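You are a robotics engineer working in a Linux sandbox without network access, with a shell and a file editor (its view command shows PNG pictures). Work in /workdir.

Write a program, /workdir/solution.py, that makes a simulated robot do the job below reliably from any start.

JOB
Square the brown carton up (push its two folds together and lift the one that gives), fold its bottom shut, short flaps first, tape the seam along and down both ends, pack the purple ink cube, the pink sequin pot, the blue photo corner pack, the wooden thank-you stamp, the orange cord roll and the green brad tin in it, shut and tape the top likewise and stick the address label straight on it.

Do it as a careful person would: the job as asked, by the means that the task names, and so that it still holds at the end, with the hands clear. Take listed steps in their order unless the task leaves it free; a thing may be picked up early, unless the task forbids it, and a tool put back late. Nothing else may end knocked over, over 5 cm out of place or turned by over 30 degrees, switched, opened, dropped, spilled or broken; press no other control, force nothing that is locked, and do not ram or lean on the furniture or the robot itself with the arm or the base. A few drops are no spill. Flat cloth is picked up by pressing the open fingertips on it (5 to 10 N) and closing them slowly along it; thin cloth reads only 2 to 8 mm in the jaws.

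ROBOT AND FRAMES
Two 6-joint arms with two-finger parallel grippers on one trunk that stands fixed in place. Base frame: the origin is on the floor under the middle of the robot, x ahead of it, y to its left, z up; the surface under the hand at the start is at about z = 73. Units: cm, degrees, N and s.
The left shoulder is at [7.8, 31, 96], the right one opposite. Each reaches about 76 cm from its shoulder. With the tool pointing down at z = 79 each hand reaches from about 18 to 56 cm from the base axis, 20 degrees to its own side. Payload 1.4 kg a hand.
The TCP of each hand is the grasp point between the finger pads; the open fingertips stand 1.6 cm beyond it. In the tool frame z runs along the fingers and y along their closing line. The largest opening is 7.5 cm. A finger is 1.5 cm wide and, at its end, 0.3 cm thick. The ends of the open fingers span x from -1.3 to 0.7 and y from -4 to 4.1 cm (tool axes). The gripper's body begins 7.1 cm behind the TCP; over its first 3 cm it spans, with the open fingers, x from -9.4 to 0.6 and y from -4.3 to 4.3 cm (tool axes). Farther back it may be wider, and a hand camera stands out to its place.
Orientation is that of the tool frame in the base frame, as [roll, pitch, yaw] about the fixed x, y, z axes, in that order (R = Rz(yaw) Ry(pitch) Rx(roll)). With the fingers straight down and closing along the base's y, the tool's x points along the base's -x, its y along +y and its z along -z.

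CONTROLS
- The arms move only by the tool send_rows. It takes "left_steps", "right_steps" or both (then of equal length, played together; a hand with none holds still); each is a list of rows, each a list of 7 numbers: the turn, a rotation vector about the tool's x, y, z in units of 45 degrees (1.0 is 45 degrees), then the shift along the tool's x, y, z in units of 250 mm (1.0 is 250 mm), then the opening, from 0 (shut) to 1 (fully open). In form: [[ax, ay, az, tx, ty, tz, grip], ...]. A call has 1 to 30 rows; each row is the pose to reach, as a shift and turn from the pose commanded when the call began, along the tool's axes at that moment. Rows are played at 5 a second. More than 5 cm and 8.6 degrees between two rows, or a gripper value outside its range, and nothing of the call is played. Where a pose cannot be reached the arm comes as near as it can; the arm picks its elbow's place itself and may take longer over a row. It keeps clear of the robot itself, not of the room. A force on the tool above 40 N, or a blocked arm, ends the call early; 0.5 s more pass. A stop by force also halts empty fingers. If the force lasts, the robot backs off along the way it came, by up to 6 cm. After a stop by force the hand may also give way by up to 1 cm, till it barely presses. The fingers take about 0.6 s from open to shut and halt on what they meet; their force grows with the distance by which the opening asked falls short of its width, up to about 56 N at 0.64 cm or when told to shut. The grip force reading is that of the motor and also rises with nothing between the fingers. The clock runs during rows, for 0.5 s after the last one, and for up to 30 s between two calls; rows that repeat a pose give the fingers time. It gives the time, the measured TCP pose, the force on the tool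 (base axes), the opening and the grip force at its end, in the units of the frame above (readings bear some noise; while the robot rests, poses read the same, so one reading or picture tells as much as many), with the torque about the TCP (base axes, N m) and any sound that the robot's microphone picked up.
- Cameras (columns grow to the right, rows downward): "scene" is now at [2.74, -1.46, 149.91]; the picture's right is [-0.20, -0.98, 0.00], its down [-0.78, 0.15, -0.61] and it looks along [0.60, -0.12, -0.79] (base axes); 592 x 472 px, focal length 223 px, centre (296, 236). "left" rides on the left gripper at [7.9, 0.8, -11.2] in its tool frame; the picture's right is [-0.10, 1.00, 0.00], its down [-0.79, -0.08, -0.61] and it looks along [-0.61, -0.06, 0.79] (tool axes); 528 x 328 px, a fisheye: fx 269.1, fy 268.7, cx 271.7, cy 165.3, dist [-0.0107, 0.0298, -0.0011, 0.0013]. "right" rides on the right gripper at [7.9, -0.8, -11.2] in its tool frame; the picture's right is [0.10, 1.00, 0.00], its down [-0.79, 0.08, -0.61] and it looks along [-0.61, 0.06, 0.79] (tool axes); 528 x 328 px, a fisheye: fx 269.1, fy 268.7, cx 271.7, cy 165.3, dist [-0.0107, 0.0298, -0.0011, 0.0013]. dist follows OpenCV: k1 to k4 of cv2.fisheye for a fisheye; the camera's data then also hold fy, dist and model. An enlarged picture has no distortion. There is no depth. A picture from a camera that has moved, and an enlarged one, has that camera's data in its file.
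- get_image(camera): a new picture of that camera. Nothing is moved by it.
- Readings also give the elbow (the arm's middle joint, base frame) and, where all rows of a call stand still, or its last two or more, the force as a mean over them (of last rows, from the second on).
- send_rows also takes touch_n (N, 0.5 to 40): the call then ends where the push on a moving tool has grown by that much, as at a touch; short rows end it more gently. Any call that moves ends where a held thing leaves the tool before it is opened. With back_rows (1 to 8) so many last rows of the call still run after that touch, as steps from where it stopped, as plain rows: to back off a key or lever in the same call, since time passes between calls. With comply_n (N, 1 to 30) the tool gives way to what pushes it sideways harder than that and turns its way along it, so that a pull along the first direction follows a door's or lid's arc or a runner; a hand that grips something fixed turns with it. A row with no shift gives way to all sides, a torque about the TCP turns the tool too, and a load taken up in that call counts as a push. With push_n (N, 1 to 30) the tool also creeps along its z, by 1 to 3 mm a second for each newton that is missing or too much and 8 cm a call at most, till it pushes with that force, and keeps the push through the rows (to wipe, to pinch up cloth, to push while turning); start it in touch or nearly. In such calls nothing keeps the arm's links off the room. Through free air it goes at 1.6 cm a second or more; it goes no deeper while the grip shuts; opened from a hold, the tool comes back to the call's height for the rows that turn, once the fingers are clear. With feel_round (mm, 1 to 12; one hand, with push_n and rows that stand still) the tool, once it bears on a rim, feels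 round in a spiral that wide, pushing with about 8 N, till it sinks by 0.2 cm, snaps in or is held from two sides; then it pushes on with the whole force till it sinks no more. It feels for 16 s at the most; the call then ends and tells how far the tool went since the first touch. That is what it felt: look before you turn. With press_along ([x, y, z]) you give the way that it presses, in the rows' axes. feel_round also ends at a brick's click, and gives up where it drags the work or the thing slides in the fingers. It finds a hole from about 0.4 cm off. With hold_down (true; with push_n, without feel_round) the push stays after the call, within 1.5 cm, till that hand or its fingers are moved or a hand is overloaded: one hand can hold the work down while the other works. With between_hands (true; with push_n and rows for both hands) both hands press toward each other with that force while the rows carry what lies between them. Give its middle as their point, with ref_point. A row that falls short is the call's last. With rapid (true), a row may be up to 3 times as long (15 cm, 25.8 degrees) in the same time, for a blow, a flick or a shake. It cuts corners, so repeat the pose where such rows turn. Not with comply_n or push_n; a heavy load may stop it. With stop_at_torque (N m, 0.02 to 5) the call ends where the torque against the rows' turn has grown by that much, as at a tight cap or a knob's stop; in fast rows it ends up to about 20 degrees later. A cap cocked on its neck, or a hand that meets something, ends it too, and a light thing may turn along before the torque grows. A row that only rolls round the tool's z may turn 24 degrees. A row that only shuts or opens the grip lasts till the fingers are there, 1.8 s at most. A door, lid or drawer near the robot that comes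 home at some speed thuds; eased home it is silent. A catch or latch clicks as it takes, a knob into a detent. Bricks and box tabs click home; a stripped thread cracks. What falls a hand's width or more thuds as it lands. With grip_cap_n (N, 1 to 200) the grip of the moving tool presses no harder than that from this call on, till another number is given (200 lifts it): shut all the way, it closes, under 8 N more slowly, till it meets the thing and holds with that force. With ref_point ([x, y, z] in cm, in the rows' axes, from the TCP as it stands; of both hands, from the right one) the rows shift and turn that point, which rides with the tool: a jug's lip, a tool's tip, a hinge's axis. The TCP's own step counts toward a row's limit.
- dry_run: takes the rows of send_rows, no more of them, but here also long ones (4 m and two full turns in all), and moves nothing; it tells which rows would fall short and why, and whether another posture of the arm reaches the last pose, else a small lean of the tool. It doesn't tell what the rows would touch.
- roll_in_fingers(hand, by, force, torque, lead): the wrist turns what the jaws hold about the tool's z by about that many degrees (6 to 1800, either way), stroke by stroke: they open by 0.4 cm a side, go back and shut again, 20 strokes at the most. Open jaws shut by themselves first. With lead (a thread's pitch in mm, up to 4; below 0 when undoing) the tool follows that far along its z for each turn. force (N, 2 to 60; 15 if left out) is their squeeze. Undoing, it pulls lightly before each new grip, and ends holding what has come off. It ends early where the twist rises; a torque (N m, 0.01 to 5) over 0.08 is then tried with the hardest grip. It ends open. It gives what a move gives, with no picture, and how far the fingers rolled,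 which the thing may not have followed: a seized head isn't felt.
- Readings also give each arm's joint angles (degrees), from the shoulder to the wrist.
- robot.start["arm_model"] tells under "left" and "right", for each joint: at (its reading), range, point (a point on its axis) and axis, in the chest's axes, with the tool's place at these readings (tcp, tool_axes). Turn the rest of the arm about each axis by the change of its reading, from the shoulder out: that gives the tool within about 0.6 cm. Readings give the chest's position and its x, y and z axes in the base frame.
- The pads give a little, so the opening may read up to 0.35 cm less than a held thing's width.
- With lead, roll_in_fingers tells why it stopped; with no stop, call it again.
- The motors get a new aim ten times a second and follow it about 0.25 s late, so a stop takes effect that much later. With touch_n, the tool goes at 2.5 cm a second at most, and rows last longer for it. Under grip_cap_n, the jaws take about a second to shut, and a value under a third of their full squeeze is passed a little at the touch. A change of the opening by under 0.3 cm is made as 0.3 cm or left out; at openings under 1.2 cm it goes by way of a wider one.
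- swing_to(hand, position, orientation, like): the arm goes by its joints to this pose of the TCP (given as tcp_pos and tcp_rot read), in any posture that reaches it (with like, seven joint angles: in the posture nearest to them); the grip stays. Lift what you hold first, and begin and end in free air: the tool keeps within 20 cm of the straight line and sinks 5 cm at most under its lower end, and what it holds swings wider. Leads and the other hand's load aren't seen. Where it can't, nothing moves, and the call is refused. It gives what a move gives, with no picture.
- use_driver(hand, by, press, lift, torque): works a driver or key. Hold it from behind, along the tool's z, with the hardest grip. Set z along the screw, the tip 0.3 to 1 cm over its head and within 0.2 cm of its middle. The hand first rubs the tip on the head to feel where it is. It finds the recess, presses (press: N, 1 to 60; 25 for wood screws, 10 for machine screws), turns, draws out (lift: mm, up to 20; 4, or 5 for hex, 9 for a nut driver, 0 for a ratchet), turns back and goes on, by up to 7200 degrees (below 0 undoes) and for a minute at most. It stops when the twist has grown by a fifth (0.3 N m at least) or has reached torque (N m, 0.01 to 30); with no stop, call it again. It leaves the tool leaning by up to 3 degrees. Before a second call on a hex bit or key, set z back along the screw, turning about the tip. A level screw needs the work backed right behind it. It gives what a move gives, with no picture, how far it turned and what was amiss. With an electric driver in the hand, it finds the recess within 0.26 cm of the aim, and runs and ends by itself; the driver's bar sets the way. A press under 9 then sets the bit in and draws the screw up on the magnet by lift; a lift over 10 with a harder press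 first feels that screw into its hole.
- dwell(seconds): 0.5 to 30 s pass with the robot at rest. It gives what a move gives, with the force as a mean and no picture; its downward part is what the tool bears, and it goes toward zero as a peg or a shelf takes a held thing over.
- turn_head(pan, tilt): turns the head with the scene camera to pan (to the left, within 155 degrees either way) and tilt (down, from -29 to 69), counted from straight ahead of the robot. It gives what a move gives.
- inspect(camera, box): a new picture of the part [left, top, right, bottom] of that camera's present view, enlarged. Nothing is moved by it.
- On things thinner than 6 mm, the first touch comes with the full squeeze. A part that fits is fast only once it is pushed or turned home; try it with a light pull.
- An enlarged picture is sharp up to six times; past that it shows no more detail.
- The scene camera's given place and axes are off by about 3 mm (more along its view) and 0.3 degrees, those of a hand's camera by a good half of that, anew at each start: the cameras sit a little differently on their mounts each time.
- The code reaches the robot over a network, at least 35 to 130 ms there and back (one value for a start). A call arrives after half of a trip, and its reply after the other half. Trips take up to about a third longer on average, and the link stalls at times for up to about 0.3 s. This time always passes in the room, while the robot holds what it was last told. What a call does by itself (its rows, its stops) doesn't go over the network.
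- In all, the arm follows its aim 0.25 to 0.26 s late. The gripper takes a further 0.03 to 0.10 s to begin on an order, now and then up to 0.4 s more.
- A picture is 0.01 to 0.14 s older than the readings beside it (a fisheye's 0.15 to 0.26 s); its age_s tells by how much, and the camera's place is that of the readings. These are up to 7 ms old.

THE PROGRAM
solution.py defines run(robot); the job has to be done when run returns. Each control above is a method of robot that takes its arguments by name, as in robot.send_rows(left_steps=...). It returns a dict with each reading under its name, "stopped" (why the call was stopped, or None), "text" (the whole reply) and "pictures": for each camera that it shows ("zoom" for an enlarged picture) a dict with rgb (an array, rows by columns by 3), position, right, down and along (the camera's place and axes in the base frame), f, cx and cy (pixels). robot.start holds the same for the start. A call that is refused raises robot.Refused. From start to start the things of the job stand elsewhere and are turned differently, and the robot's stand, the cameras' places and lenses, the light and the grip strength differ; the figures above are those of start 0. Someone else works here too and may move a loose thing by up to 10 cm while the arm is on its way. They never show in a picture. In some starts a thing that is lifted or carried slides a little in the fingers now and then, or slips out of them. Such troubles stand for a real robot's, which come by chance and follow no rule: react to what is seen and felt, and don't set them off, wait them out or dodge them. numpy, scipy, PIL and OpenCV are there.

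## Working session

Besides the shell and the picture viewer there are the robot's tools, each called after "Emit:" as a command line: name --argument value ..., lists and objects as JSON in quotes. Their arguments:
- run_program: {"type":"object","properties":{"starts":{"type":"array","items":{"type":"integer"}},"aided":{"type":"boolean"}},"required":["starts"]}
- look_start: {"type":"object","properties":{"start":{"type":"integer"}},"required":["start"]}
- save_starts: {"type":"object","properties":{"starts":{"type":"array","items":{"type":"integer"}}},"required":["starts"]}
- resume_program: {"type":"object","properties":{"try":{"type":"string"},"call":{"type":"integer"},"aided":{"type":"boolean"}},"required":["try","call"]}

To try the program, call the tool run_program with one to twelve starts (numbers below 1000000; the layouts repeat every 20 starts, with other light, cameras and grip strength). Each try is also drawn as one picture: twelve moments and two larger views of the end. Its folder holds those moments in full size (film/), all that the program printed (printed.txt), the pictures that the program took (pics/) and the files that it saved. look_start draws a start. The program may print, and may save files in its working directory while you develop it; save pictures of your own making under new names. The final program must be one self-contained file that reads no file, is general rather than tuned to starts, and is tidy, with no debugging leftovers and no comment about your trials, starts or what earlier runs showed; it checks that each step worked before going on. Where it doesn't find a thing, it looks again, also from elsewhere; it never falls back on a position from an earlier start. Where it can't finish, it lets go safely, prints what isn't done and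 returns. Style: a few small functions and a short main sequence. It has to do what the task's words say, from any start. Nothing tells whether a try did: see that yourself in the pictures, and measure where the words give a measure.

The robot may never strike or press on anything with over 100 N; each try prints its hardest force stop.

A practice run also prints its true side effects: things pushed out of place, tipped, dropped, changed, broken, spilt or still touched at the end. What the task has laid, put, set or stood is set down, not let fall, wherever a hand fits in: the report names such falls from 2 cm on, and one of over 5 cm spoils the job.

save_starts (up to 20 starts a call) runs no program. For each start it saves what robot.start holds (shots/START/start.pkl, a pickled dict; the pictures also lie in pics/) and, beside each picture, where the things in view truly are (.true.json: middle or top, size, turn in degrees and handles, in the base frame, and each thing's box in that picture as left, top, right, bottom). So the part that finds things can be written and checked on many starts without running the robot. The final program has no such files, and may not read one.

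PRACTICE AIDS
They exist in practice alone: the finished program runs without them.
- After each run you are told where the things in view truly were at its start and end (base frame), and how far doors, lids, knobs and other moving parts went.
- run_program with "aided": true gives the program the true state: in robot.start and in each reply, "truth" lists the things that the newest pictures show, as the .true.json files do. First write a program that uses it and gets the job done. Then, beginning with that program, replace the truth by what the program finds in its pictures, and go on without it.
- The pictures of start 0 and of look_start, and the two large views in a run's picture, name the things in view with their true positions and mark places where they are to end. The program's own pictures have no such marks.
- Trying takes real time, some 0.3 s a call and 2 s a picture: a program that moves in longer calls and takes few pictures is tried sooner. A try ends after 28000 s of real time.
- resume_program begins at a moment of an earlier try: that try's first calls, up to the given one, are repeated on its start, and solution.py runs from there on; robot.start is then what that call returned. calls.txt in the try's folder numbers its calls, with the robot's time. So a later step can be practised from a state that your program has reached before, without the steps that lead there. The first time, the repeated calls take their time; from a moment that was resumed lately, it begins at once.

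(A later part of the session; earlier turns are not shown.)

```bash
cd /workdir; cat items.py label.py aid.py dj.py tdev.py t3.py t4.py t6.py last.sh k4.py
```

```text
from tape import *


# ---------------------------------------------------------------- packing

Item = collections.namedtuple("Item", "name size round hue chroma")
ITEMS = (Item("purple ink cube", vec(3.4, 3.4, 2.4), False, 302, 40), Item("pink sequin pot", vec(4, 4, 2.8), True, 322, 20),
         Item("blue photo corner pack", vec(3.4, 4.4, 2.6), False, 277, 42), Item("wooden stamp", vec(3.4, 4.6, 2.6), False, 80, 7),
         Item("orange cord roll", vec(4, 4, 3), True, 52, 28), Item("green brad tin", vec(4.2, 4.2, 2.2), True, 155, 25))


def find_item(picture, item, guess, spread, blocks=()):
    """(x, y, yaw) of an item near the guess and outside the blocks, from its outline and hue, and how well these fit."""
    rgb = cv2.GaussianBlur(picture["rgb"].astype(np.float32), (0, 0), .8) / 255
    light, a, b = cv2.cvtColor(rgb, cv2.COLOR_RGB2LAB).transpose(2, 0, 1)
    colour = a + 1j * b
    grey = colour[(light > 25) & (np.abs(colour) < 14)]
    colour = (colour - np.median(grey.real) - 1j * np.median(grey.imag)) * np.exp(-1j * np.radians(item.hue))
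    likeness = np.clip(2 * colour.real / item.chroma - .8, 0, 1) * np.exp(-(colour.imag / (np.abs(colour) / 6 + 3)) ** 2)
    outward = ring() if item.round else np.repeat(vec(-X, Y, X, -Y), 6, 0)
    along = 0 if item.round else np.cross(Z, outward) * np.tile(np.linspace(-.8, .8, 6), 4)[:, None]
    outline = (outward + along) * item.size / 2

    def score(poses, coarseness):
        turns, feet = rot(Z, -poses[:, 2]), poses * (1, 1, 0) + (TABLE + .2) * Z
        points, normals = feet[:, None] + outline @ turns, outward @ turns
        sight = unit(picture["position"] - points)
        points += ((sight * normals).sum(-1, keepdims=True) < 0) * item.size[2] * Z
        across = unit(np.cross(np.cross(Z, normals), sight)) * np.sign(sight[..., 2:]) * .8 * coarseness
        inner, outer = (project(picture, points + s * across) for s in (-1, 1))
        steps = [(sample(image, inner) - sample(image, outer)) / size for image, size in ((light, 25), (a, 14), (b, 14))]
        hue = (sample(likeness, inner) - sample(likeness, outer)).mean(1)
        return (np.tanh(np.linalg.norm(steps, axis=0)).mean(1) + hue) / 2 - (clearance(feet[:, None], 1, blocks) < 0 if blocks else 0)

    return search(score, vec(*guess[:2], 0), (spread, spread, 90), int(2000 + 400 * spread), 14)


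def locate_item(job, item, guess):
    """Look for the item near the guess, then all over the table; (x, y, yaw), or None."""
    elsewhere = [*job.carton.blocks(), block(job.room.gun[0], (14, 7, 5), job.room.gun[1])]
    for middle, spread in ((guess, 13), (vec(job.room.edge + 16, 12), 24), (vec(job.room.edge + 16, -28), 24)):
        picture = job.eye.look(corners(vec(*middle[:2], TABLE), (spread + 3, spread + 3, 2)))
        place, fit = find_item(picture, item, middle, spread, elsewhere)
        note(item.name, place, fit * 100, thing(item.name.split()[0]))
        if fit > .46:
            return place
    return None


def round_item(job, item, place, turn, pitch):
    """A hand's poses above a standing item and with the fingertips round it."""
    tray, half, across, _ = job.room.tray
    top = vec(*place[:2], TABLE + item.size[2])
    top[2] += .4 * (np.abs((top - tray) @ across)[:2] < half[:2] + 1).all()
    p, axes = placed(top - Z, tool(place[2] + turn, 0, pitch), vec(-.5, 0, .9))
    return [(p + 5 * Z, axes), (p, axes)]


def wide_for(width):
    return min(1.0, (width + 2.6) / 7.5)


def best_grasp(job, hand, item, place):
    """The turn and the pitch with which the hand best takes the item, and how hard that is."""
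    def poses(*grasp):
        return round_item(job, item, place, *grasp)

    grip, blocks = wide_for(item.size[1]), job.blocks()
    grasp = easiest(hand, (range(-180, 180, 15 if item.round else 90), range(-10, 41 if hand == "left" else 21, 5)), poses, grip, blocks,
                    lambda turn, pitch: abs(pitch) / 2 + (not item.round and turn % 180 == 0) * 8 * (item.size[1] - item.size[0]))
    return grasp, hardship(hand, [poses(*grasp)], grip, blocks)[0]


def take_item(job, hand, item, place):
    """Hover over the item, see it by the hand's camera, grip and lift it; its middle and axes in the hand, or None."""
    arms, grip = job.arms, wide_for(item.size[1])
    (turn, pitch), _ = best_grasp(job, hand, item, place)
    above, _ = round_item(job, item, place, turn, pitch)
    job.travel(hand, above, grip)
    arms.settle({hand: above}, .4)
    picture = arms.call("inspect", camera=hand, box=[130, 20, 410, 300])["pictures"]["zoom"]
    seen, fit = find_item(picture, item, place, 4)
    note("hover", seen, fit * 100, thing(item.name.split()[0]))
    pickle.dump((picture, item.name, place), open(f"item{CALLS[0]}.pkl", "wb"))
    if fit < .42:
        return None
    seen[2] = place[2] + (0 if item.round else wrap(seen[2] - place[2], 90))
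    above, (p, axes) = round_item(job, item, seen, turn, pitch)
    sag = arms.aim[hand][0] - arms.pose(hand)[0]
    arms.play({hand: [(above[0] + sag - 2 * Z, axes)]}, 1.5)
    if arms.play({hand: [(p + sag, axes)]}, touch_n=9):
        arms.settle({hand: (p, axes)}, .25)
        arms.play({hand: [(*arms.aim[hand], 0)] * 7}, grip_cap_n=22)
    arms.shift(1.5, **{hand: 5 * Z})
    note("took", arms.opening(hand), thing(item.name.split()[0]))
    if holding(arms, hand):
        middle = (vec(*seen[:2], p[2] + 1 - item.size[2] / 2 - .9) - p) @ axes
        arms.load[hand] = [(*middle, 2.8)]
        return middle, axes.T @ rot(Z, seen[2])
    return None


def holding(arms, hand):
    return arms.grip[hand] == 0 and arms.opening(hand) > 1.7


def set_item(job, hand, item, held, spot, axes, height):
    """From this height, lower the held item until it stands on the spot, let go and rise; whether it was set there."""
    arms, (middle, turned) = job.arms, held
    p = spot - (axes @ middle - np.abs(axes @ turned)[2] @ item.size / 2 * Z) * Z
    job.travel(hand, (p + height * Z, axes), 0)
    arms.settle({hand: (p + height * Z, axes)}, .2)
    above = arms.aim[hand]
    if holding(arms, hand):
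        arms.play({hand: [(above[0] - (height + 1.5) * Z, axes)]}, touch_n=6)
        note("set", arms.pose(hand)[0] - p, arms.force(hand), thing(item.name.split()[0]), brief())
    arrived = holding(arms, hand) and arms.pose(hand)[0][2] < p[2] + 1.2
    if arrived:
        arms.jaws(**{hand: (arms.opening(hand) + 1.2) / 7.5})
    arms.shift(1, **{hand: 3 * Z})
    arms.play({hand: [above]}, 2)
    note("left it", thing(item.name.split()[0]), *extra(arms.reading))
    if not holding(arms, hand):
        arms.load[hand] = ()
    return arrived


def relay_place(job, item):
    """A free place on the table from which the right hand takes an item easily."""
    things = job.blocks()[1:]

    def poses(x, y, yaw):
        return round_item(job, item, (x, y, 0), yaw, 5)

    def crowding(x, y, yaw):
        return 30 * max(0, 1.5 - clearance(vec((x, y, TABLE)), 3, things)) + np.hypot(x - 6, y - 30) / 3 + abs(yaw) / 5

    options = np.arange(max(28, job.room.edge + 4.5), 52, 1.5), range(-12, 13, 2), range(-30, 46, 15)
    return vec(*easiest("right", options, poses, .95, job.blocks(), crowding))


def hand_over(job, item, place):
    """With the left hand, bring the item to where the right one reaches it; its new place, or None."""
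    goal, arrived = relay_place(job, item), False
    held = take_item(job, "left", item, place)
    if held:
        def poses(yaw):
            return [(vec(*goal[:2], TABLE + z), rot(Z, yaw) @ held[1].T) for z in (2, 7)]

        yaws = range(-180, 180, 15) if item.round else (goal[2], goal[2] + 180)
        axes = poses(*easiest("left", (yaws,), poses, .75, job.blocks()))[0][1]
        arrived = set_item(job, "left", item, held, vec(*goal[:2], TABLE), axes, 5)
    job.park("left")
    return goal if arrived else None


def put_in(job, item, held, slot):
    """Set the held item on the carton's floor: near the far wall or the near one, and leaning toward the end it is to go to."""
    carton, (x, y) = job.carton, slot
    axes = carton.axes @ rot(Y, -20 if x > 0 else -4) @ rot(X, y * 3.6) @ tool(roll=90 * np.sign(y))
    return set_item(job, "right", item, held, carton.at(x, y, .8), axes, 20)


def pack(job, item, slot):
    place, last = None, job.room.tray[0]
    for _ in range(10):
        last = place = locate_item(job, item, last) if place is None else place
        if place is None:
            break
        if best_grasp(job, "right", item, place)[1] > 20:
            place = hand_over(job, item, place)
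            continue
        job.locate(job.carton)
        held, place = take_item(job, "right", item, place), None
        done = held and put_in(job, item, held, slot)
        job.park("right")
        if done:
            return
    raise Failed(f"the {item.name} is not packed")


SLOTS = (3.2, 6.3), (-1.5, -6.3), (-1.5, 3.8), (3.2, -3.8), (3.2, 1.2), (-1.5, -1.2)
from items import *


# ---------------------------------------------------------------- the label

LABEL, PINCHED = vec(11.4, 7.6, 0), 1.7
LABEL_LINE = -3.2


def take_label(job):
    """Pinch the label's free end and peel it off its feeder; the axes of that end in the hand."""
    arms, (middle, along) = job.arms, job.room.label
    picture = job.eye.look(corners(middle, (18, 18, 2)))
    middle, along = job.room.label = find_label(picture, vec(*middle[:2], heading(along @ X)), (11, 11, 20))

    def poses(slope, twist):
        axes = along @ tool(twist, 0, 90 - slope, -90)
        return [placed(middle + along @ vec(PINCHED - LABEL[0] / 2 - back, 0, z), axes, TIP) for back, z in ((4, 0), (0, 0), (4, 8))]

    slope, twist = easiest("left", ((15, 20, 25, 30, 35), (0, -10, -20)), poses, .45, job.blocks(), lambda slope, twist: slope - twist)
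    before, at, lifted = poses(slope, twist)
    job.travel("left", before, .45)
    arms.settle({"left": before})
    arms.shift(1, left=at[0] - before[0])
    arms.jaws(left=0)
    note("pinched", thing("address"), arms.point("left", TIP), arms.force("left"))
    arms.shift(1, left=lifted[0] - at[0])
    note("lifted", thing("address"), arms.point("left", TIP))
    return at[1].T @ along @ rot(Z, twist) @ rot(Y, slope) @ rot(Z, -twist)


def find_held_label(job, axes):
    """The far end and the axes of the label that hangs from the left fingers with about these axes, or None."""
    pinch, steps = job.arms.point("left", TIP), np.linspace(0, 1, 12)[:, None]
    length = LABEL[0] - PINCHED
    picture = job.eye.look(corners(pinch + axes @ X * length / 2, (9, 9, 5)))
    coolness = -shades(picture)[1] / .15
    outlines = [(coolness, vec(1, s * LABEL[1] / 2, 0) + steps * (length - 1.5) * X, s * Y[None]) for s in (1, -1)]
    outlines.append((coolness, vec(length, -3.4, 0) + steps * 6.8 * Y, X[None]))
    pinch, axes, fit = fit_pose(picture, outlines, pinch, axes, (2.5, 2.5, .3, 12, 12, 12))
    note("held label", pinch + axes @ X * (length - 5.7), heading(axes @ X), heading(axes @ Y) - 90, np.degrees(np.arccos(axes[2, 2])), thing("address"))
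    return (pinch + axes @ X * length, axes) if fit > .4 else None


def lay_label(job, held):
    """Touch the top with the label's far end and lower the pinched one; whether there was a label in the hand."""
    arms, carton = job.arms, job.carton
    along, goal = carton.axes @ rot(Z, -90), carton.at(LABEL_LINE, -LABEL[0] / 2, carton.top)
    above = placed(goal + along @ vec(-7.2, 0, 9.3), along @ rot(Y, 27) @ held.T, TIP)
    job.travel("left", (above[0] + 4 * Z, above[1]), 0)
    arms.shift(1.5, left=-4 * Z)
    arms.settle({"left": above})
    seen = find_held_label(job, along @ rot(Y, 43))
    if seen:
        end, label = seen
        turn = rot(Z, carton.yaw - heading(label @ Y))
        (p, axes), pinch = arms.aim["left"], arms.point("left", TIP)
        span, hand = turn @ (pinch - end) @ along, turn @ (p - pinch)
        first = heading(vec(-span[0], span[2]))
        arc = [goal + hand + along @ rot(Y, slope - first) @ span for slope in np.linspace(first, 5, 6)]
        arms.play({"left": [(p, turn @ axes) for p in [arc[0] + 2 * Z] + arc]}, .8)
        note("laid", thing("address"), goal - 5.7 * along @ X, heading(along @ X), arms.force("left"), arms.point("left", TIP) - goal)
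    return bool(seen)


def press_label(job):
    """Hold the label down with a right fingertip while the left hand lets go; then press it on all along."""
    arms, carton = job.arms, job.carton
    above = placed(carton.at(LABEL_LINE, 0, carton.top + 3), tool(carton.yaw, 35, 0), TIP)
    job.travel("right", above, 0)
    arms.settle({"right": (above[0] - 1.5 * Z, above[1])})
    arms.touch_down("right", CORNER)
    arms.shift(right=-.5 * Z)
    note("pressed", thing("address"), arms.force("right"))
    arms.jaws(left=.15)
    arms.shift(.6, left=carton.axes @ vec(0, 4.5, 2.2))
    note("let go", thing("address"), arms.force("left"))
    job.park("left")
    p, axes = arms.aim["right"]
    dabs = [(p + carton.axes @ vec(0, y, z), axes) for y in (0, 2.2, 4.4, -2.2, -4.4) for z in (3.5, 1, 0, 0, 0, 3.5)]
    arms.play({"right": dabs[4:]}, 1.5)
    job.park("right")


def stick_label(job):
    carton = job.locate(job.carton)
    for _ in range(3):
        if lay_label(job, take_label(job)):
            break
        job.arms.jaws(left=.3)
        job.park("left")
    else:
        raise Failed("the label does not come off its feeder")
    press_label(job)
    carton = job.locate(carton)
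    middle = carton.at(LABEL_LINE, 0, carton.top)
    picture = job.eye.look(corners(middle, (12, 14, 1)))
    place, fit = find_rectangle(picture, -shades(picture)[1] / .15, middle[2], LABEL[:2] / 2, vec(*middle[:2], carton.yaw - 90), (4, 4, 20))
    note("label", place, fit * 100, thing("address"))
    if fit < .4 or abs(place[2] - carton.yaw + 90) > 8:
        raise Failed("the label is not straight on the top")
from core import *
import glob, os, re, json, pickle, time
T0=time.time(); SPENT={}
np.set_printoptions(precision=2, suppress=True, linewidth=170)
CALLS=[0]
def note(*a):
    with open('log.txt','a') as f: print(f'[{CALLS[0]}]', *[(np.round(x,1) if isinstance(x,(float,np.ndarray)) else x) for x in a],file=f)
def check_rows(rows):
    for h,r in rows.items():
        q,m=inverse(h,np.array([x[0] for x in r]),np.array([x[1] for x in r]))
        if m[1:].min()<.4: note('REACH',h,m.argmin(),len(m),r[m.argmin()][0],q[m.argmin()].round())
_call=Arms.call
TRUTH={}
AIMS={}; LAST={}
def _c(self,name,**k):
    t=time.time(); r=_call(self,name,**k); CALLS[0]+=1; SPENT[name]=SPENT.get(name,0)+time.time()-t
    if r.get('stopped') or 'out of reach' in r.get('text',''): AIMS[CALLS[0]]=({h:self.pose(h) for h in HANDS},dict(self.grip))
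    else: AIMS[CALLS[0]]=(dict(self.aim),dict(self.grip))
    j=LAST.get('job')
    if j and hasattr(j,'carton'): c=j.carton; AIMS[CALLS[0]]+=(pickle.dumps(((*c.foot[:2],c.yaw,c.stance,c.flaps,c.skew),j.room.__dict__,self.load)),dict(TRIM))
    pickle.dump(AIMS,open('aims.pkl','wb'))
    if r.get('truth'): TRUTH.update({t['name']:t for t in r['truth']}); TRUTH['_now']={t['name']:t for t in r['truth']}
    return r
Arms.call=_c
def start_no(): return int(re.findall(r'start(\d+)',os.getcwd())[-1])
def state(tag=''):
    s=[]
    for k,t in TRUTH.get('_now',{}).items():
        if 'carton' in k:
            n=''.join(w[0] for w in k.split()[2:]) or 'C'
            if n=='i': pass
            elif 'now' in t:
                if abs(t['now'])>1.5 and n not in('bw','rw','lw'): s.append(f"{n}={t['now']:.0f}")
            else: s.append(f"C{t['centre']} yaw{t['yaw']:.0f} tilt{t['tilt']}")
    note(tag,' '.join(s),'w',wall_angle())
def show(arms,tag,*hands,at=np.zeros(3)):
    for h in hands or HANDS:
        p,R=arms.pose(h); pc,Rc=arms.aim[h]
        note(tag,h[0],arms.point(h,at),'err',p-pc,'rerr',Rotation.from_matrix(R@Rc.T).as_rotvec(degrees=True),'F',arms.force(h),'o',arms.opening(h))
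def wall_angle():
    T=TRUTH['_now']
    for k in ('left','right'):
        if f'brown carton {k} wall' in T: return T[f'brown carton {k} wall']['now']
    return 180-T['brown carton back wall']['now'] if 'brown carton back wall' in T else 90.0
def extra(r):
    return [l for l in r['text'].split('\n') if not re.match(r'(time_s|left|right|chest|head pan|truth|stops so|\s*$|\s*[\[{])',l)]
def true_gun(t,guess):
    c,h=vec(*t['centre']),vec(*t['handles'][0])
    def res(v):
        R=Rotation.from_rotvec(v).as_matrix()@guess
        return np.r_[(R@vec(-9.2,-1.7,0)-(h-c))*10,wrap(heading(R@X)-t['yaw'])*np.linalg.norm(R[:2,0])*2,np.degrees(np.arccos(R[2,2]))-t['tilt'],v*3]
    R=Rotation.from_rotvec(optimize.least_squares(res,np.zeros(3)).x).as_matrix()@guess
    return c-R@vec(0,0,2.9),R
STAGE=['']
def stage(name): STAGE[0]=name; note(f'==== {name} wall {time.time()-T0:.0f} cpu {time.process_time():.0f}')
from main import *
def true_carton(stance):
    T=TRUTH['_now']; t=T['brown carton']; yaw=wrap(t['yaw']+90,180); C=rot(Z,yaw)
    o=np.array(t['centre'])+C@rot(Y,90*max(0,stance-1))@[0,0,7.65]
    return Carton(o[0],o[1],yaw,stance)
def seen(job,picture,guess,fit):
    c=job.carton; T=TRUTH.get('_now',{}); e=''
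    if 'brown carton' in T: t=true_carton(c.stance); e=vec(*(c.foot-t.foot)[:2],c.yaw-t.yaw); state()
    note('carton',c.foot[:2],c.yaw,'skew',c.skew,c.flaps.round(),'fit',fit*100,'moved',vec(*(c.foot-guess.foot)[:2],c.yaw-guess.yaw),'err',e)
    pickle.dump(dict(pic=picture,truth=T,stance=c.stance,flaps=tuple(guess.flaps),guess=(*guess.foot[:2],guess.yaw)),open(f'look{CALLS[0]}.pkl','wb'))
def true_roller(r):
    T=TRUTH.get('_now',{})
    if 'teal tape gun' not in T or 'brown carton' not in T: return ''
    o,R=true_gun(T['teal tape gun'],r.arms.pose('right')[1]@r.grip.T); c=true_carton(r.job.carton.stance)
    return (o+R@ROLLER-c.at(0,0,c.top))@c.axes
def seen_gun(r,picture,origin,axes):
    c=r.job.carton; note('roller seen',(origin+axes@ROLLER-c.at(0,0,c.top))@c.axes,'true',true_roller(r))
    pickle.dump(dict(pic=picture,pose=r.arms.pose('right'),truth=TRUTH.get('_now')),open(f'gun{CALLS[0]}.pkl','wb'))
class Dev(Job):
    def __init__(s,robot,run=None,resume=False):
        LAST['job']=s
        if resume:
            TRIM.update(pickle.load(open(glob.glob(f'/workdir/runs/{run}_start{start_no()}/aims.pkl')[0],'rb'))[resume][3]); s.arms=Arms(robot)
            d=pickle.load(open(f'/workdir/rooms/{start_no()}.pkl','rb')); s.room=Room.__new__(Room)
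            s.eye=Eye.__new__(Eye); s.eye.arms=s.arms; s.eye.whole=d['whole']
            TRUTH['_now']={t['name']:t for t in robot.start.get('truth') or []}
            CALLS[0]=resume
            AIMS.update({k:v for k,v in pickle.load(open(glob.glob(f'/workdir/runs/{run}_start{start_no()}/aims.pkl')[0],'rb')).items() if k<=resume})
            s.arms.aim,s.arms.grip=map(dict,AIMS[resume][:2])
            c,s.room.__dict__,s.arms.load=pickle.loads(AIMS[resume][2])
            s.carton=Carton(*c) if len(c)>5 else Carton(*c[:4],SHUT if c[4] else OPEN)
        else:
            Job.__init__(s,robot)
            pickle.dump(dict(room=s.room.__dict__,whole=s.eye.whole),open(f'/workdir/rooms/{start_no()}.pkl','wb'))
    def look(s): s.eye.look(corners(s.carton.at(0,0,11),(13,14,12))); state()
from dj import *
def brief():
    T=TRUTH['_now']; t=T.get('brown carton',{})
    return f"C{t.get('centre')} {t.get('yaw')} {t.get('tilt')} "+' '.join(f"{k.split()[2][0]}{t['now']:.0f}" for k,t in T.items() if 'flap' in k and k.split()[2] in('front','back') and t['now']>5)
def thing(word):
    return ' '.join(f"{t.get('centre')} yaw {t.get('yaw')} tilt {t.get('tilt')} z {t.get('foot_top_z')}" for k,t in TRUTH['_now'].items() if word in k)
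from tdev import *
def run(robot):
    job=Dev(robot,'095',578)
    home=pickle.load(open(f'/workdir/rooms/{start_no()}.pkl','rb'))['room']['gun']
    stage("label"); stick_label(job)
    stage("home"); move_gun(job, home)
    stage("end")
from tdev import *
import traceback
def run(robot):
    try:
        job=Dev(robot); whole(job)
    except Exception as e:
        note(traceback.format_exc()); print('FAILED',STAGE[0],CALLS[0],repr(e))
    print('wall',round(time.time()-T0),'cpu',round(time.process_time()))
from tdev import *
import traceback
def run(robot):
    try:
        job=Dev(robot); arms=job.arms
        stage('cal'); calibrate(job)
        stage('folds'); floor=take_folds(job); along=job.carton.axes@Y; print('floor',np.round(list(floor.values()),2),end=' ')
        back=dict(arms.aim)
        for level in (.9,.7,1.1,.55,.8,1.0):
            touch=meet_folds(job,dict(left=floor['left']+.2,right=floor['right']+level))
            arms.play({'right':[pushing(job,touch,4,4),pushing(job,touch,6,6),pushing(job,touch,10,7)]},1.5,3)
            res='no'
            for f in (10,13,16,19,22,25):
                arms.play({'right':[pushing(job,touch,11,f)]},1.5,3)
                note('RAMP',level,f,wall_angle(),TRUTH["brown carton inside"]["top"][2],arms.force('right'),arms.force('left'),arms.point('left',CORNER))
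                if wall_angle()>5: res=f; break
            print(f'{level}:{res}/{np.linalg.norm(arms.force("right")):.0f}',end=' ')
            arms.play({'right':[pushing(job,touch,10,6),pushing(job,touch,3,2),pushing(job,touch,3,-2)]},1.5,3)
            arms.shift(left=.8*Z); arms.shift(left=1.3*along,right=-.5*along); state()
    except Exception as e:
        note(traceback.format_exc()); print('FAILED',STAGE[0],CALLS[0],repr(e))
#!/bin/bash
# last.sh run cols scale : montage of the zoom pictures taken after the resume point
d=$(ls -d /workdir/runs/$1_*|head -1); n=${4:-4}
python3 /workdir/mont.py /tmp/m.png $2 $3 $(ls $d/pics/*.png | tail -$n)
import pickle,builtins
builtins.LAST={}; builtins.note=lambda *a:print(*a[1:],end=' | ')
from cal import *
class Stop(Exception): pass
def layout(n):
    d=pickle.load(open(f'rooms/r{n}.pkl','rb')); job=Job.__new__(Job)
    job.room=Room.__new__(Room); job.room.__dict__=dict(d['room'] if isinstance(d['room'],dict) else d['room'].__dict__)
    return job,d
if __name__=='__main__':
  for n in range(20):
    job,d=layout(n); job.room=Room(d['pic']); d['room']=job.room.__dict__; pickle.dump(d,open(f'rooms/r{n}.pkl','wb'))
    (x,y,yaw),_=job.room.flat; job.carton=Carton(*(vec(x,y,0)+WIDE/2*rot(Z,yaw)@Y)[:2],yaw,FLAT); job.arms=None
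    def stop(*a): raise Stop
    job.travel=stop; print(n,job.room.edge,job.carton.foot[:2].round(),round(yaw),end=' ')
    try: take_folds(job)
    except Stop: print()
```

```bash
cd /workdir; ls runs | tail -15; grep -n "RAMP\|STOP\|trim\|====" runs/099_start3/log.txt | cut -c1-200 | head -60; cat runs/099_start3/printed.txt | tail -20
```

```text
097_start14
097_start17
097_start3
097_start4
097_start5
097_start6
097_start7
098_start1
098_start17
098_start3
098_start5
099_start17
099_start3
099_start4
099_start9
1:[5] ==== cal wall 12 cpu 1
2:[47] trim left [ 0.5  0.1  0.3  1.2  1.1  2.   0.5 -0.1  0.2 -0.1  0.1  0.   0.2 -0.1 -0. ] 201 good [15.  9. 12.  6. 25.  7. 35. 15. 12. 22.  1.  4.] 0.9
3:[87] trim right [-0.3  0.3  0.6  1.2  0.4 -1.3  0.4  0.2  0.5 -0.3  0.2  0.3  0.  -0.3 -0. ] 155 good [16.  8.  6.  0.  8. 11.  7. 18. 11.  0. 18. 13.] 1.2
4:[88] ==== folds wall 232 cpu 16
12:[99] STOPPED stopped in row 1 (left hand): the force on the tool passed its limit at 48 N (the readings are from after the stop); the commanded pose is now the measured one
20:[112] RAMP 0.9 10 3.9 81.3 [  2.7 -10.2  -0.2] [-5.2  6.8  9. ] [ 37.2 -16.3  73.4]
21:[113] RAMP 0.9 13 10.3 80.8 [  2.9 -11.9   1.1] [-4.7  6.9 10.4] [ 37.3 -16.3  73.4]
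29:[129] RAMP 0.7 10 2.0 81.4 [  2.  -10.1  -1.1] [-7.9 11.2 15.9] [ 37.1 -15.9  73.3]
30:[130] RAMP 0.7 13 2.0 81.5 [  3.5 -13.8  -0.8] [-8.  11.9 15.9] [ 37.1 -15.9  73.3]
31:[131] RAMP 0.7 16 10.2 80.8 [  2.6 -13.6   0.8] [-8.4 11.1 14.7] [ 37.1 -15.9  73.3]
38:[146] RAMP 1.1 10 2.0 81.5 [  1.6 -10.4  -0.4] [-6.9  8.7 12.4] [ 37.1 -16.   73.3]
39:[147] RAMP 1.1 13 10.1 80.8 [  1.9 -11.8   0.8] [-6.1  9.1 12.3] [ 37.1 -15.9  73.3]
45:[161] RAMP 0.6 10 2.0 81.5 [  3.2 -11.   -0.6] [-4.   7.5 12. ] [ 37.5 -16.5  73.7]
46:[162] RAMP 0.6 13 2.0 81.5 [  3.2 -14.4  -0.2] [-6.4  8.6 13.7] [ 37.6 -16.4  73.7]
47:[163] RAMP 0.6 16 2.0 81.5 [  2.7 -14.8  -0.2] [-5.8  9.  13. ] [ 37.7 -16.3  73.7]
48:[164] RAMP 0.6 19 2.1 81.5 [  3.9 -17.    1.4] [-6.6 11.4 14.9] [ 38.  -15.9  73.7]
49:[165] RAMP 0.6 22 2.1 81.4 [  2.9 -18.4   0.6] [-7.2 12.4 17.3] [ 38.3 -15.6  73.7]
50:[166] RAMP 0.6 25 2.1 81.3 [  3.7 -22.6   0.5] [-8.7 14.2 18.7] [ 38.7 -15.1  73.6]
58:[182] RAMP 0.8 10 3.7 81.3 [  3.6 -10.3  -1.5] [-8.9 12.2 17. ] [ 37.1 -15.9  73.3]
59:[183] RAMP 0.8 13 9.7 80.8 [  1.6 -11.5   1.1] [-9.  11.7 16.2] [ 37.1 -15.9  73.3]
66:[198] RAMP 1.0 10 2.0 81.4 [  2.8 -10.6   0.8] [-7.8 12.5 15.4] [ 37.2 -15.9  73.3]
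67:[199] RAMP 1.0 13 5.3 81.2 [  2.5 -12.6   0. ] [-8.4 11.  15.7] [ 37.2 -15.8  73.3]
floor [73.37 73.39] 0.9:13/12 0.7:16/14 1.1:13/12 0.55:no/23 0.8:13/12 1.0:13/13 
```

```bash
cd /workdir; cut -c1-220 runs/097_start5/log.txt | tail -75
```

```text
[5] easiest left (0, 28, 40, 0) margin 63.0 gap 2.0
[5] easiest right (40, -12) margin 63.0 gap -0.8
[6] TIGHT way right 0.1 23
[32] 22.9 80.9 [  1.  -13.5   2.8] 78.3
[33] 38.6 80.9 [-0.8 -8.7  3.2] 81.8
[34] 59.2 80.9 [-0.6 -5.5  4.3] 85.5
[34] span 30.8 [-0.6 -5.5  4.3]
[35] {'left': np.float64(75.61), 'right': np.float64(74.82)} [50.  -4.9 76.1] [49.9 -5.6 76.7]
[35]  C[50.5, -15.7, 73.3] yaw-85 tilt0 w 68.2
[36] 98 r [ 51.3 -31.1  87.7] err [ 0.5 -2.   0.2] rerr [-5.2 -1.6 -2.2] F [ 1.  -7.7  1.3] o 7.5
[36]  C[51.1, -22.6, 73.3] yaw-86 tilt0 w 98.5
[37] press r [ 51.3 -31.1  87.6] err [ 0.5 -2.   0.4] rerr [-5.1 -1.6 -2.2] F [-0.2 -6.3  5.5] o 7.5
[37]  C[51.1, -22.6, 73.3] yaw-86 tilt1 w 98.8
[39]  C[49.6, -19.8, 73.2] yaw-76 tilt0 w 94.1
[40] lean 99.5 99.5 [-2.8 -0.3  8.1] 3.9
[41] lean 104.0 104.8 [-2.9 -0.3  6.5] 3.7
[42] lean 108.5 110.9 [-2.5  0.7  5.5] 3.2
[43] lean 113.0 116.9 [-0.5  0.5  4.2] 2.7
[44] lean 117.5 122.2 [-1.4  0.4  3.9] 2.0
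[45] lean 122.0 127.8 [-0.9  0.7  3.2] 1.2
[46] lean 126.5 132.9 [0.4 0.6 2. ] 0.4
[47] lean 131.0 135.0 [-2.4 -0.1  7.2] -0.1
[48]  C[51.7, -20.0, 73.2] yaw-71 tilt0 w 135.0
[51]  C[51.1, -19.1, 73.2] yaw-73 tilt0 w 90.0
[51] carton [ 51.4 -18.5] 17.1 skew 3.4 [-1.  6. -0.  4.] fit 90.5 moved [ 0.3  4.5 15.6] err [0.3 0.6 0.1]
[51] ==== stand wall 140 cpu 2
[51] easiest left (40, 20, 2.5) margin 16.0 gap 3.6
[55] 3.3
[55]  C[51.0, -18.8, 73.6] yaw-72 tilt2 w 91.0
[56] [ 0.2 -1.6 -1.4]
[56]  C[45.0, -18.7, 78.6] yaw-78 tilt16 w 89.9
[57] [-1.1  1.6 -2. ]
[57]  C[30.0, -15.9, 86.0] yaw-82 tilt63 w 89.9
[58] [-0.2 -0.3  0.9]
[58]  C[30.0, -15.9, 84.8] yaw-81 tilt64 w 89.8
[59] [-3.8  1.6  0.4]
[59]  C[35.5, -15.5, 85.6] yaw-80 tilt87 bbf=10 w 83.4
[60]  C[34.6, -16.3, 85.6] yaw-74 tilt90 w 81.9
[62]  C[34.6, -16.3, 85.6] yaw-74 tilt90 w 81.9
[62] carton [ 42.9 -14.9] 14.7 skew -7.8 [2. 2. 2. 2.] fit 77.4 moved [ 1.9  0.6 14.7] err [ 0.9 -0.8 -1.3]
[62] ==== movegun wall 180 cpu 3
[62] easiest right (8, -64, 25) margin 30.0 gap 17.6
[62] easiest right (18,) margin 33.0 gap 5.1
[67] gun 2.2
[75] ==== slide wall 215 cpu 4
[75] easiest left (40, 0) margin 20.0 gap 12.9
[83]  C[34.6, -15.1, 85.6] yaw-94 tilt90 w 83.1
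[83] carton [ 42.9 -16. ] -5.7 skew -4.5 [-1.  3. 11.  1.] fit 83.7 moved [ 1.9 -0.5 -5.7] err [ 0.6 -0.3 -1.7]
[83] PINCH -1.8 true -1.1
[83] easiest left (40, 3) margin 25.0 gap 14.4
[92]  C[34.6, -15.2, 85.6] yaw-94 tilt90 w 84.2
[92] carton [ 42.9 -16.1] -5.9 skew -3.9 [-2.  3. 11.  1.] fit 83.6 moved [ 1.9 -0.6 -5.9] err [ 0.7 -0.3 -1.9]
[92] PINCH -2.2 true -1.5
[92] easiest left (40, 3) margin 24.0 gap 14.4
[103]  C[34.4, -15.4, 85.6] yaw-94 tilt90 w 85.0
[103] carton [ 42.7 -16. ] -5.0 skew -3.6 [ 0.  2. 10. -0.] fit 83.0 moved [ 1.7 -0.5 -5. ] err [ 0.7 -0.1 -1. ]
[103] PINCH -2.2 true -1.5
[103] easiest left (40, 3) margin 26.0 gap 14.4
[112]  C[36.3, -15.6, 85.6] yaw-94 tilt90 w 85.5
[112] carton [ 44.6 -16.6] -4.1 skew -4.3 [2. 1. 3. 3.] fit 80.6 moved [ 3.6 -1.1 -4.1] err [ 0.7 -0.5 -0.1]
[112] PINCH -3.5 true -2.7
[112] Traceback (most recent call last):
  File "solution.py", line 1593, in run
    job=Dev(robot); whole(job)
                    ~~~~~^^^^^
  File "solution.py", line 1544, in whole
    seal(job)
    ~~~~^^^^^
  File "solution.py", line 1512, in seal
    stage("slide"); slide(job, job.middle_place(stance))
                    ~~~~~^^^^^^^^^^^^^^^^^^^^^^^^^^^^^^^
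  File "solution.py", line 938, in slide
    raise Failed("the carton does not slide into place")
<run_path>.Failed: the carton does not slide into place
```

```bash
cd /workdir; cut -c1-220 runs/097_start7/log.txt | grep -A200 "==== stand" | head -130
```

```text
[45] ==== stand wall 122 cpu 3
[45] easiest left (40, 20, 2.5) margin 16.0 gap 4.8
[49] 0.3
[49]  C[47.8, -20.5, 73.6] yaw-106 tilt4 bbf=-16 w 90.0
[50] [ 0.1 -0.1 -2.1]
[50]  C[40.6, -17.2, 78.0] yaw-99 tilt24 bbf=-5 w 90.0
[51] [-1.   0.3  0.5]
[51]  C[25.7, -14.7, 87.4] yaw-87 tilt74 bbf=-4 w 90.0
[52] [-0.4 -0.3 -1. ]
[52]  C[25.5, -14.5, 86.2] yaw-87 tilt75 bbf=-4 w 90.0
[53] [-3.7  3.3  1.7]
[53]  C[32.4, -14.7, 85.8] yaw-88 tilt90 w 87.7
[54]  C[32.4, -14.6, 85.6] yaw-88 tilt90 w 87.7
[56]  C[32.4, -14.6, 85.6] yaw-88 tilt90 w 87.7
[56] carton [ 40.4 -15.6] 3.9 skew -4.2 [ 0. -2.  1.  4.] fit 79.0 moved [-0.6 -0.1  3.9] err [ 0.3 -1.2  1.9]
[56] ==== movegun wall 169 cpu 3
[56] easiest right (8, -64, 25) margin 30.0 gap 17.6
[56] easiest right (18,) margin 33.0 gap 5.1
[62] gun 2.2
[70] ==== slide wall 206 cpu 4
[70] ==== short wall 206 cpu 4
[70] easiest left (0,) margin 31.0 gap 2.6
[70] easiest right (4,) margin 11.0 gap 2.1
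[86] 90 [-0.5  0.8  2.8] [ 1.5 -1.3  5.3] [ 0.2 -0.6 -0. ] [-0.4  0.7 -0.2]
[86]  C[32.6, -15.6, 85.6] yaw-87 tilt90 lbf=98 rbf=92 w 87.8
[93] 140 [ 1.9 -4.1  4.4] [0.3 1.7 3.9] [-0.3  1.2 -0.5] [ 0.1 -0.7 -0.4]
[93]  C[32.6, -15.7, 85.6] yaw-87 tilt90 rbf=146 lbf=147 w 87.9
[100]  C[32.6, -15.7, 85.6] yaw-86 tilt90 rbf=89 w 89.3
[100] carton [ 40.5 -16.2] 4.1 skew -1.3 [ 3. -2. 84. 99.] fit 73.4 moved [ 0.1 -0.6  0.2] err [ 0.3 -1.   0.1]
[100] ==== slide wall 283 cpu 5
[100] easiest left (40, 6) margin 28.0 gap 10.6
[108]  C[35.9, -21.3, 85.6] yaw-50 tilt90 rbf=89 w 90.0
[108] carton [ 42.2 -17.5] 40.7 skew -4.0 [ 0.  2. 87. 96.] fit 86.7 moved [0.2 1.  3.7] err [ 0.5 -1.1  0.7]
[108] PINCH 0.0 true -0.4
[108] ==== long wall 307 cpu 5
[108] easiest right (0, 4) margin 7.0 gap 16.3
[113] -10 [-0.1  0.8  0.7] [ 0.4 -0.6  0.5] [-0.2  0.1 -0. ] [0.1 0.  0.1] C[35.9, -21.3, 85.6] -50.0 90 
[114] -4 [ 0.3  1.6 -0.5] [-0.7  0.9 -1. ] [-0.1  0.  -0.1] [-0.1 -0.  -0.1] C[35.9, -21.3, 85.6] -50.0 90 
[115] 1 [ 0.   1.7 -1.2] [-1.5  0.7 -0.6] [-0.1 -0.2  0.4] [ 0.1 -0.1  0.1] C[35.8, -21.4, 85.6] -50.0 90 
[116] 6 [-0.1 -1.6  2.6] [-2.5 -0.1 -1.1] [ 0.5 -0.3  0.4] [ 0.   0.  -0.1] C[35.9, -21.4, 85.6] -50.0 90 
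[117] 11 [ 2.1 -0.3  4.9] [-2.9  1.5  5.1] [ 0.4 -0.3  0.5] [-0.2  0.  -0.1] C[35.8, -21.4, 85.6] -50.0 90 
[118] 16 [ 2.7 -0.2  5.7] [-2.   0.5 10.6] [ 0.4 -0.3  0.6] [-0.4  0.  -0.1] C[35.8, -21.4, 85.6] -50.0 90 f7 b8
[119] 21 [2.5 3.  7.2] [-3.2  0.4 13.8] [ 0.3 -0.3  0.7] [-0.3  0.  -0. ] C[35.8, -21.4, 85.6] -50.0 90 f13 b13
[120] 27 [ 2.4  3.5 10.8] [-2.3  0.5 11.4] [ 0.2 -0.3  0.7] [-0.3 -0.  -0.2] C[35.8, -21.5, 85.6] -50.0 90 f20 b19
[121] 34 [0.5 4.6 9.7] [-2.2  0.5  8.8] [-0.5 -0.3  0.5] [-0.1 -0.  -0.4] C[35.8, -21.4, 85.6] -50.0 90 f29 b32
[122] 42 [0.3 0.4 7.4] [-1.7  0.9  7.1] [-0.6 -0.3 -0.1] [-0.1 -0.  -0.3] C[36.1, -21.2, 85.6] -50.0 90 f35 b47
[123] 50 [ 1.7 -1.9  5.3] [-5.1 -0.1  4.7] [-0.1 -0.  -0.2] [-0.4  0.1 -0.3] C[36.4, -21.1, 85.6] -49.0 90 f37 b54
[124] 59 [ 3.9  2.7 10.7] [-3.5 -0.2  3.7] [0.5 0.  0.2] [-1.2  0.1 -0.3] C[36.4, -21.1, 85.6] -49.0 90 f39 b57
[125] 68 [ 6.6  5.2 15. ] [-5.9  0.5  5.1] [ 1.  -0.3  0.8] [-2.1  0.3 -0.3] C[36.1, -21.3, 85.6] -49.0 90 f44 b58
[126] 76 [ 6.4  1.  11.8] [-5.  -0.3  8.8] [ 0.9 -0.6  0.6] [-2.7  0.4 -0.2] C[35.7, -21.7, 85.6] -49.0 90 b64 f57
[127] 83 [ 6.1 -2.5 10.1] [-3.9 -1.4 16.8] [ 0.8 -0.6  0.6] [-3.1  0.4 -0. ] C[35.3, -22.0, 85.6] -49.0 90 b70 f65
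[128] 88 [ 6.1 -3.5 11.2] [-5.7 -0.1 18.6] [ 0.6 -0.4  0.5] [-3.4  0.4  0.1] C[35.0, -22.3, 85.5] -49.0 90 b78 f72
[129] 90 [ 6.  -3.1 12.4] [-4.5 -0.2 12.5] [ 0.7 -0.3  0.5] [-3.1  0.4 -0.4] C[35.1, -22.2, 85.5] -49.0 90 b82 f89
[129] ==== hold wall 340 cpu 6
[130] easiest left (0, 34) margin 49.0 gap 3.7
[130] TIGHT way left -2.5 23
[131] STOPPED ['left hand out of reach, approached as far as the arm can: row 24 (row 24: the arm would meet the other arm; short by 1.3 cm and 3.0 degrees)']
[132] STOPPED ['right hand out of reach, approached as far as the arm can: row 3 (row 3: the arm would meet the other arm; short by 0.5 cm and 1.0 degrees)']
[132] TIGHT way left -2.5 23
[133] STOPPED ['left hand out of reach, approached as far as the arm can: row 24 (row 24: the arm would meet the other arm; short by 0.8 cm and 1.0 degrees)']
[133] TIGHT way left -2.5 23
[134] STOPPED ['left hand out of reach, approached as far as the arm can: row 30 (row 30: the arm would meet the other arm; short by 1.1 cm and 1.0 degrees)']
[135] Traceback (most recent call last):
  File "solution.py", line 1593, in run
    job=Dev(robot); whole(job)
                    ~~~~~^^^^^
  File "solution.py", line 1544, in whole
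    seal(job)
    ~~~~^^^^^
  File "solution.py", line 1516, in seal
    stage("hold"); hold_seam(job)
                   ~~~~~~~~~^^^^^
  File "solution.py", line 1130, in hold_seam
    press_top(job, (0, 5.5), axes, .35, 22)
    ~~~~~~~~~^^^^^^^^^^^^^^^^^^^^^^^^^^^^^^
  File "solution.py", line 1103, in press_top
    job.travel("left", (p + 3 * Z, axes), grip)
    ~~~~~~~~~~^^^^^^^^^^^^^^^^^^^^^^^^^^^^^^^^^
  File "solution.py", line 656, in travel
    self.arms.travel(hand, goal, grip, self.blocks() + list(also))
    ~~~~~~~~~~~~~~~~^^^^^^^^^^^^^^^^^^^^^^^^^^^^^^^^^^^^^^^^^^^^^^
  File "solution.py", line 274, in travel
    raise Failed("an arm does not get through")
<run_path>.Failed: an arm does not get through
```

```bash
cd /workdir; nproc; sed -n 4,22p runs/099_start3/log.txt | cut -c1-200; sed -n 92,103p runs/099_start3/calls.txt | cut -c1-250; echo; grep -A12 "==== folds" runs/099_start4/log.txt | cut -c1-200; python3 k4.py | cut -c1-200
```

```text
2
[88] ==== folds wall 232 cpu 16
[88] easiest left (0, 35, 30, 0) margin 44.0 gap 2.4
[88] easiest right (-2, 16, 50) margin 15.0 gap 1.3
[94] touch l 0.3 0.4 73.6 [-1.2  0.7  0.8]
[95] touch l 0.6 0.2 73.4 [-3.   3.4  4.5]
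[96] touch l 0.9 0.1 73.3 [-7.   9.5 13.3]
[97] touch l 1.2 0.1 73.2 [-10.5  14.5  19.8]
[98] touch l 1.5 0.1 73.1 [-15.8  19.6  28.6]
[99] STOPPED stopped in row 1 (left hand): the force on the tool passed its limit at 48 N (the readings are from after the stop); the commanded pose is now the measured one
[99] touch l 1.8 -0.3 73.4 [-3.9  2.8  5.4]
[100] touch r 0.3 0.2 73.6 [-0.9  1.   0.8]
[101] touch r 0.6 0.2 73.4 [-2.9  0.1  3.5]
[102] touch r 0.9 0.1 73.4 [-5.5  1.4  7.6]
[108] meet 0.0 0.0 [ 0.3 -0.9 -1.4] [-2.   3.   3.6]
[109] meet 0.4 0.0 [ 1.  -2.4 -0.4] [-1.8  1.7  4. ]
[110] meet 0.7 0.0 [ 2.2 -3.4 -0.5] [-2.   3.2  3.3]
[112] RAMP 0.9 10 3.9 81.3 [  2.7 -10.2  -0.2] [-5.2  6.8  9. ] [ 37.2 -16.3  73.4]
[113] RAMP 0.9 13 10.3 80.8 [  2.9 -11.9   1.1] [-4.7  6.9 10.4] [ 37.3 -16.3  73.4]
[116]  C[40.3, -26.7, 73.2] yaw-77 tilt0 w 2.0
92 226.6 s send_rows
93 227.4 s send_rows
94 228.2 s send_rows
95 229.0 s send_rows
96 229.8 s send_rows
97 230.6 s send_rows
98 231.4 s send_rows
99 232.3 s send_rows
100 233.0 s send_rows
101 233.8 s send_rows
102 234.6 s send_rows
103 235.4 s send_rows

[90] ==== folds wall 232 cpu 15
[90] easiest left (2, 28, 20, 0) margin 62.0 gap 1.4
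[90] easiest right (0, 20, 20) margin 52.0 gap 3.4
[96] touch l 0.3 0.3 73.7 [0.5 1.6 0.8]
[97] touch l 0.6 0.3 73.4 [0.4 2.  1.2]
[98] touch l 0.9 0.3 73.2 [-0.9  1.9  2.2]
[99] touch l 1.2 0.1 73.1 [-3.6  3.1  6.5]
[100] touch r 0.3 0.2 73.7 [0.  0.1 0.2]
[101] touch r 0.6 0.3 73.4 [-0.2  0.   0.5]
[102] touch r 0.9 0.3 73.1 [-0.4 -0.3  1.5]
[103] touch r 1.2 0.2 72.9 [-3.3  0.2  5.3]
[104] touch r 1.5 0.1 72.8 [-3.6  0.1  8.9]
[110] meet 0.0 -0.0 [ 1.7 -1.5 -0.2] [-3.3  3.9  6.6]
0 37.05 [ 56. -20.] 5 left (0, 35, 30, 12) margin 55.0 gap 2.1 | right (0, 20, 30) margin 38.0 gap 3.2 | 
1 25.8 [ 41. -14.] -15 left (0, 35, 40, 12) margin 48.0 gap 2.1 | right (0, 20, 20) margin 37.0 gap 3.4 | 
2 36.8 [ 54. -15.] -8 left (0, 28, 40, 24) margin 59.0 gap 2.2 | right (0, 20, 20) margin 44.0 gap 3.4 | 
3 26.05 [ 40. -27.] 15 left (0, 35, 30, 0) margin 43.0 gap 2.4 | right (-3.5, 12, 40) margin 23.0 gap 1.4 | 
4 30.55 [ 49. -14.] 0 left (2, 28, 20, 0) margin 60.0 gap 1.4 | right (0, 20, 20) margin 47.0 gap 3.4 | 
5 26.55 [ 51. -17.] 2 left (0, 28, 40, 0) margin 64.0 gap 2.3 | right (-3.5, 12, 40) margin 54.0 gap 0.5 | 
6 19.8 [ 35. -14.] 12 left (2, 35, 30, 24) margin 26.0 gap 2.3 | right (3.5, 12, 20) margin 48.0 gap 1.5 | 
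7 26.8 [ 49. -20.] -20 left (0, 35, 30, 0) margin 39.0 gap 2.4 | right (0, 20, 20) margin 54.0 gap 3.4 | 
8 30.55 [ 50. -11.] 0 left (-2, 28, 20, 0) margin 66.0 gap 1.3 | right (-2, 20, 30) margin 62.0 gap 1.5 | 
9 32.3 [ 56. -15.] -22 left (-3.5, 35, 50, 24) margin 54.0 gap -0.9 | right (0, 20, 20) margin 50.0 gap 3.4 | 
10 31.05 [ 51. -16.] 1 left (-2, 28, 20, 0) margin 61.0 gap 1.3 | right (0, 20, 50) margin 51.0 gap 1.7 | 
11 21.55 [ 39. -24.] 3 left (0, 35, 30, 0) margin 58.0 gap 2.4 | right (-3.5, 20, 40) margin 20.0 gap 1.5 | 
12 26.05 [ 46. -16.] -5 left (0, 35, 40, 12) margin 55.0 gap 2.1 | right (0, 20, 20) margin 50.0 gap 2.1 | 
13 30.3 [ 50. -12.] 0 left (0, 35, 40, 0) margin 55.0 gap 2.1 | right (-3.5, 20, 30) margin 58.0 gap 2.1 | 
14 22.05 [ 40. -20.] 9 left (0, 35, 40, 12) margin 39.0 gap 2.0 | right (0, 20, 40) margin 33.0 gap 1.4 | 
15 32.3 [ 46. -17.] 29 left (0, 35, 30, 0) margin 37.0 gap 2.4 | right (0, 20, 30) margin 20.0 gap 2.1 | 
16 20.05 [ 33. -10.] 6 left (3.5, 28, 40, 24) margin 34.0 gap 2.0 | right (-2, 16, 30) margin 28.0 gap -0.0 | 
17 20.05 [ 35. -25.] -17 left (0, 35, 30, 0) margin 65.0 gap 2.4 | right (3.5, 20, 20) margin 46.0 gap 2.3 | 
18 19.8 [ 35. -12.] 0 left (0, 35, 40, 0) margin 31.0 gap 2.1 | right (0, 16, 40) margin 21.0 gap 1.5 | 
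19 36.3 [ 54. -13.] -14 left (0, 28, 30, 12) margin 53.0 gap 0.9 | right (0, 20, 20) margin 48.0 gap 3.4 | 
```

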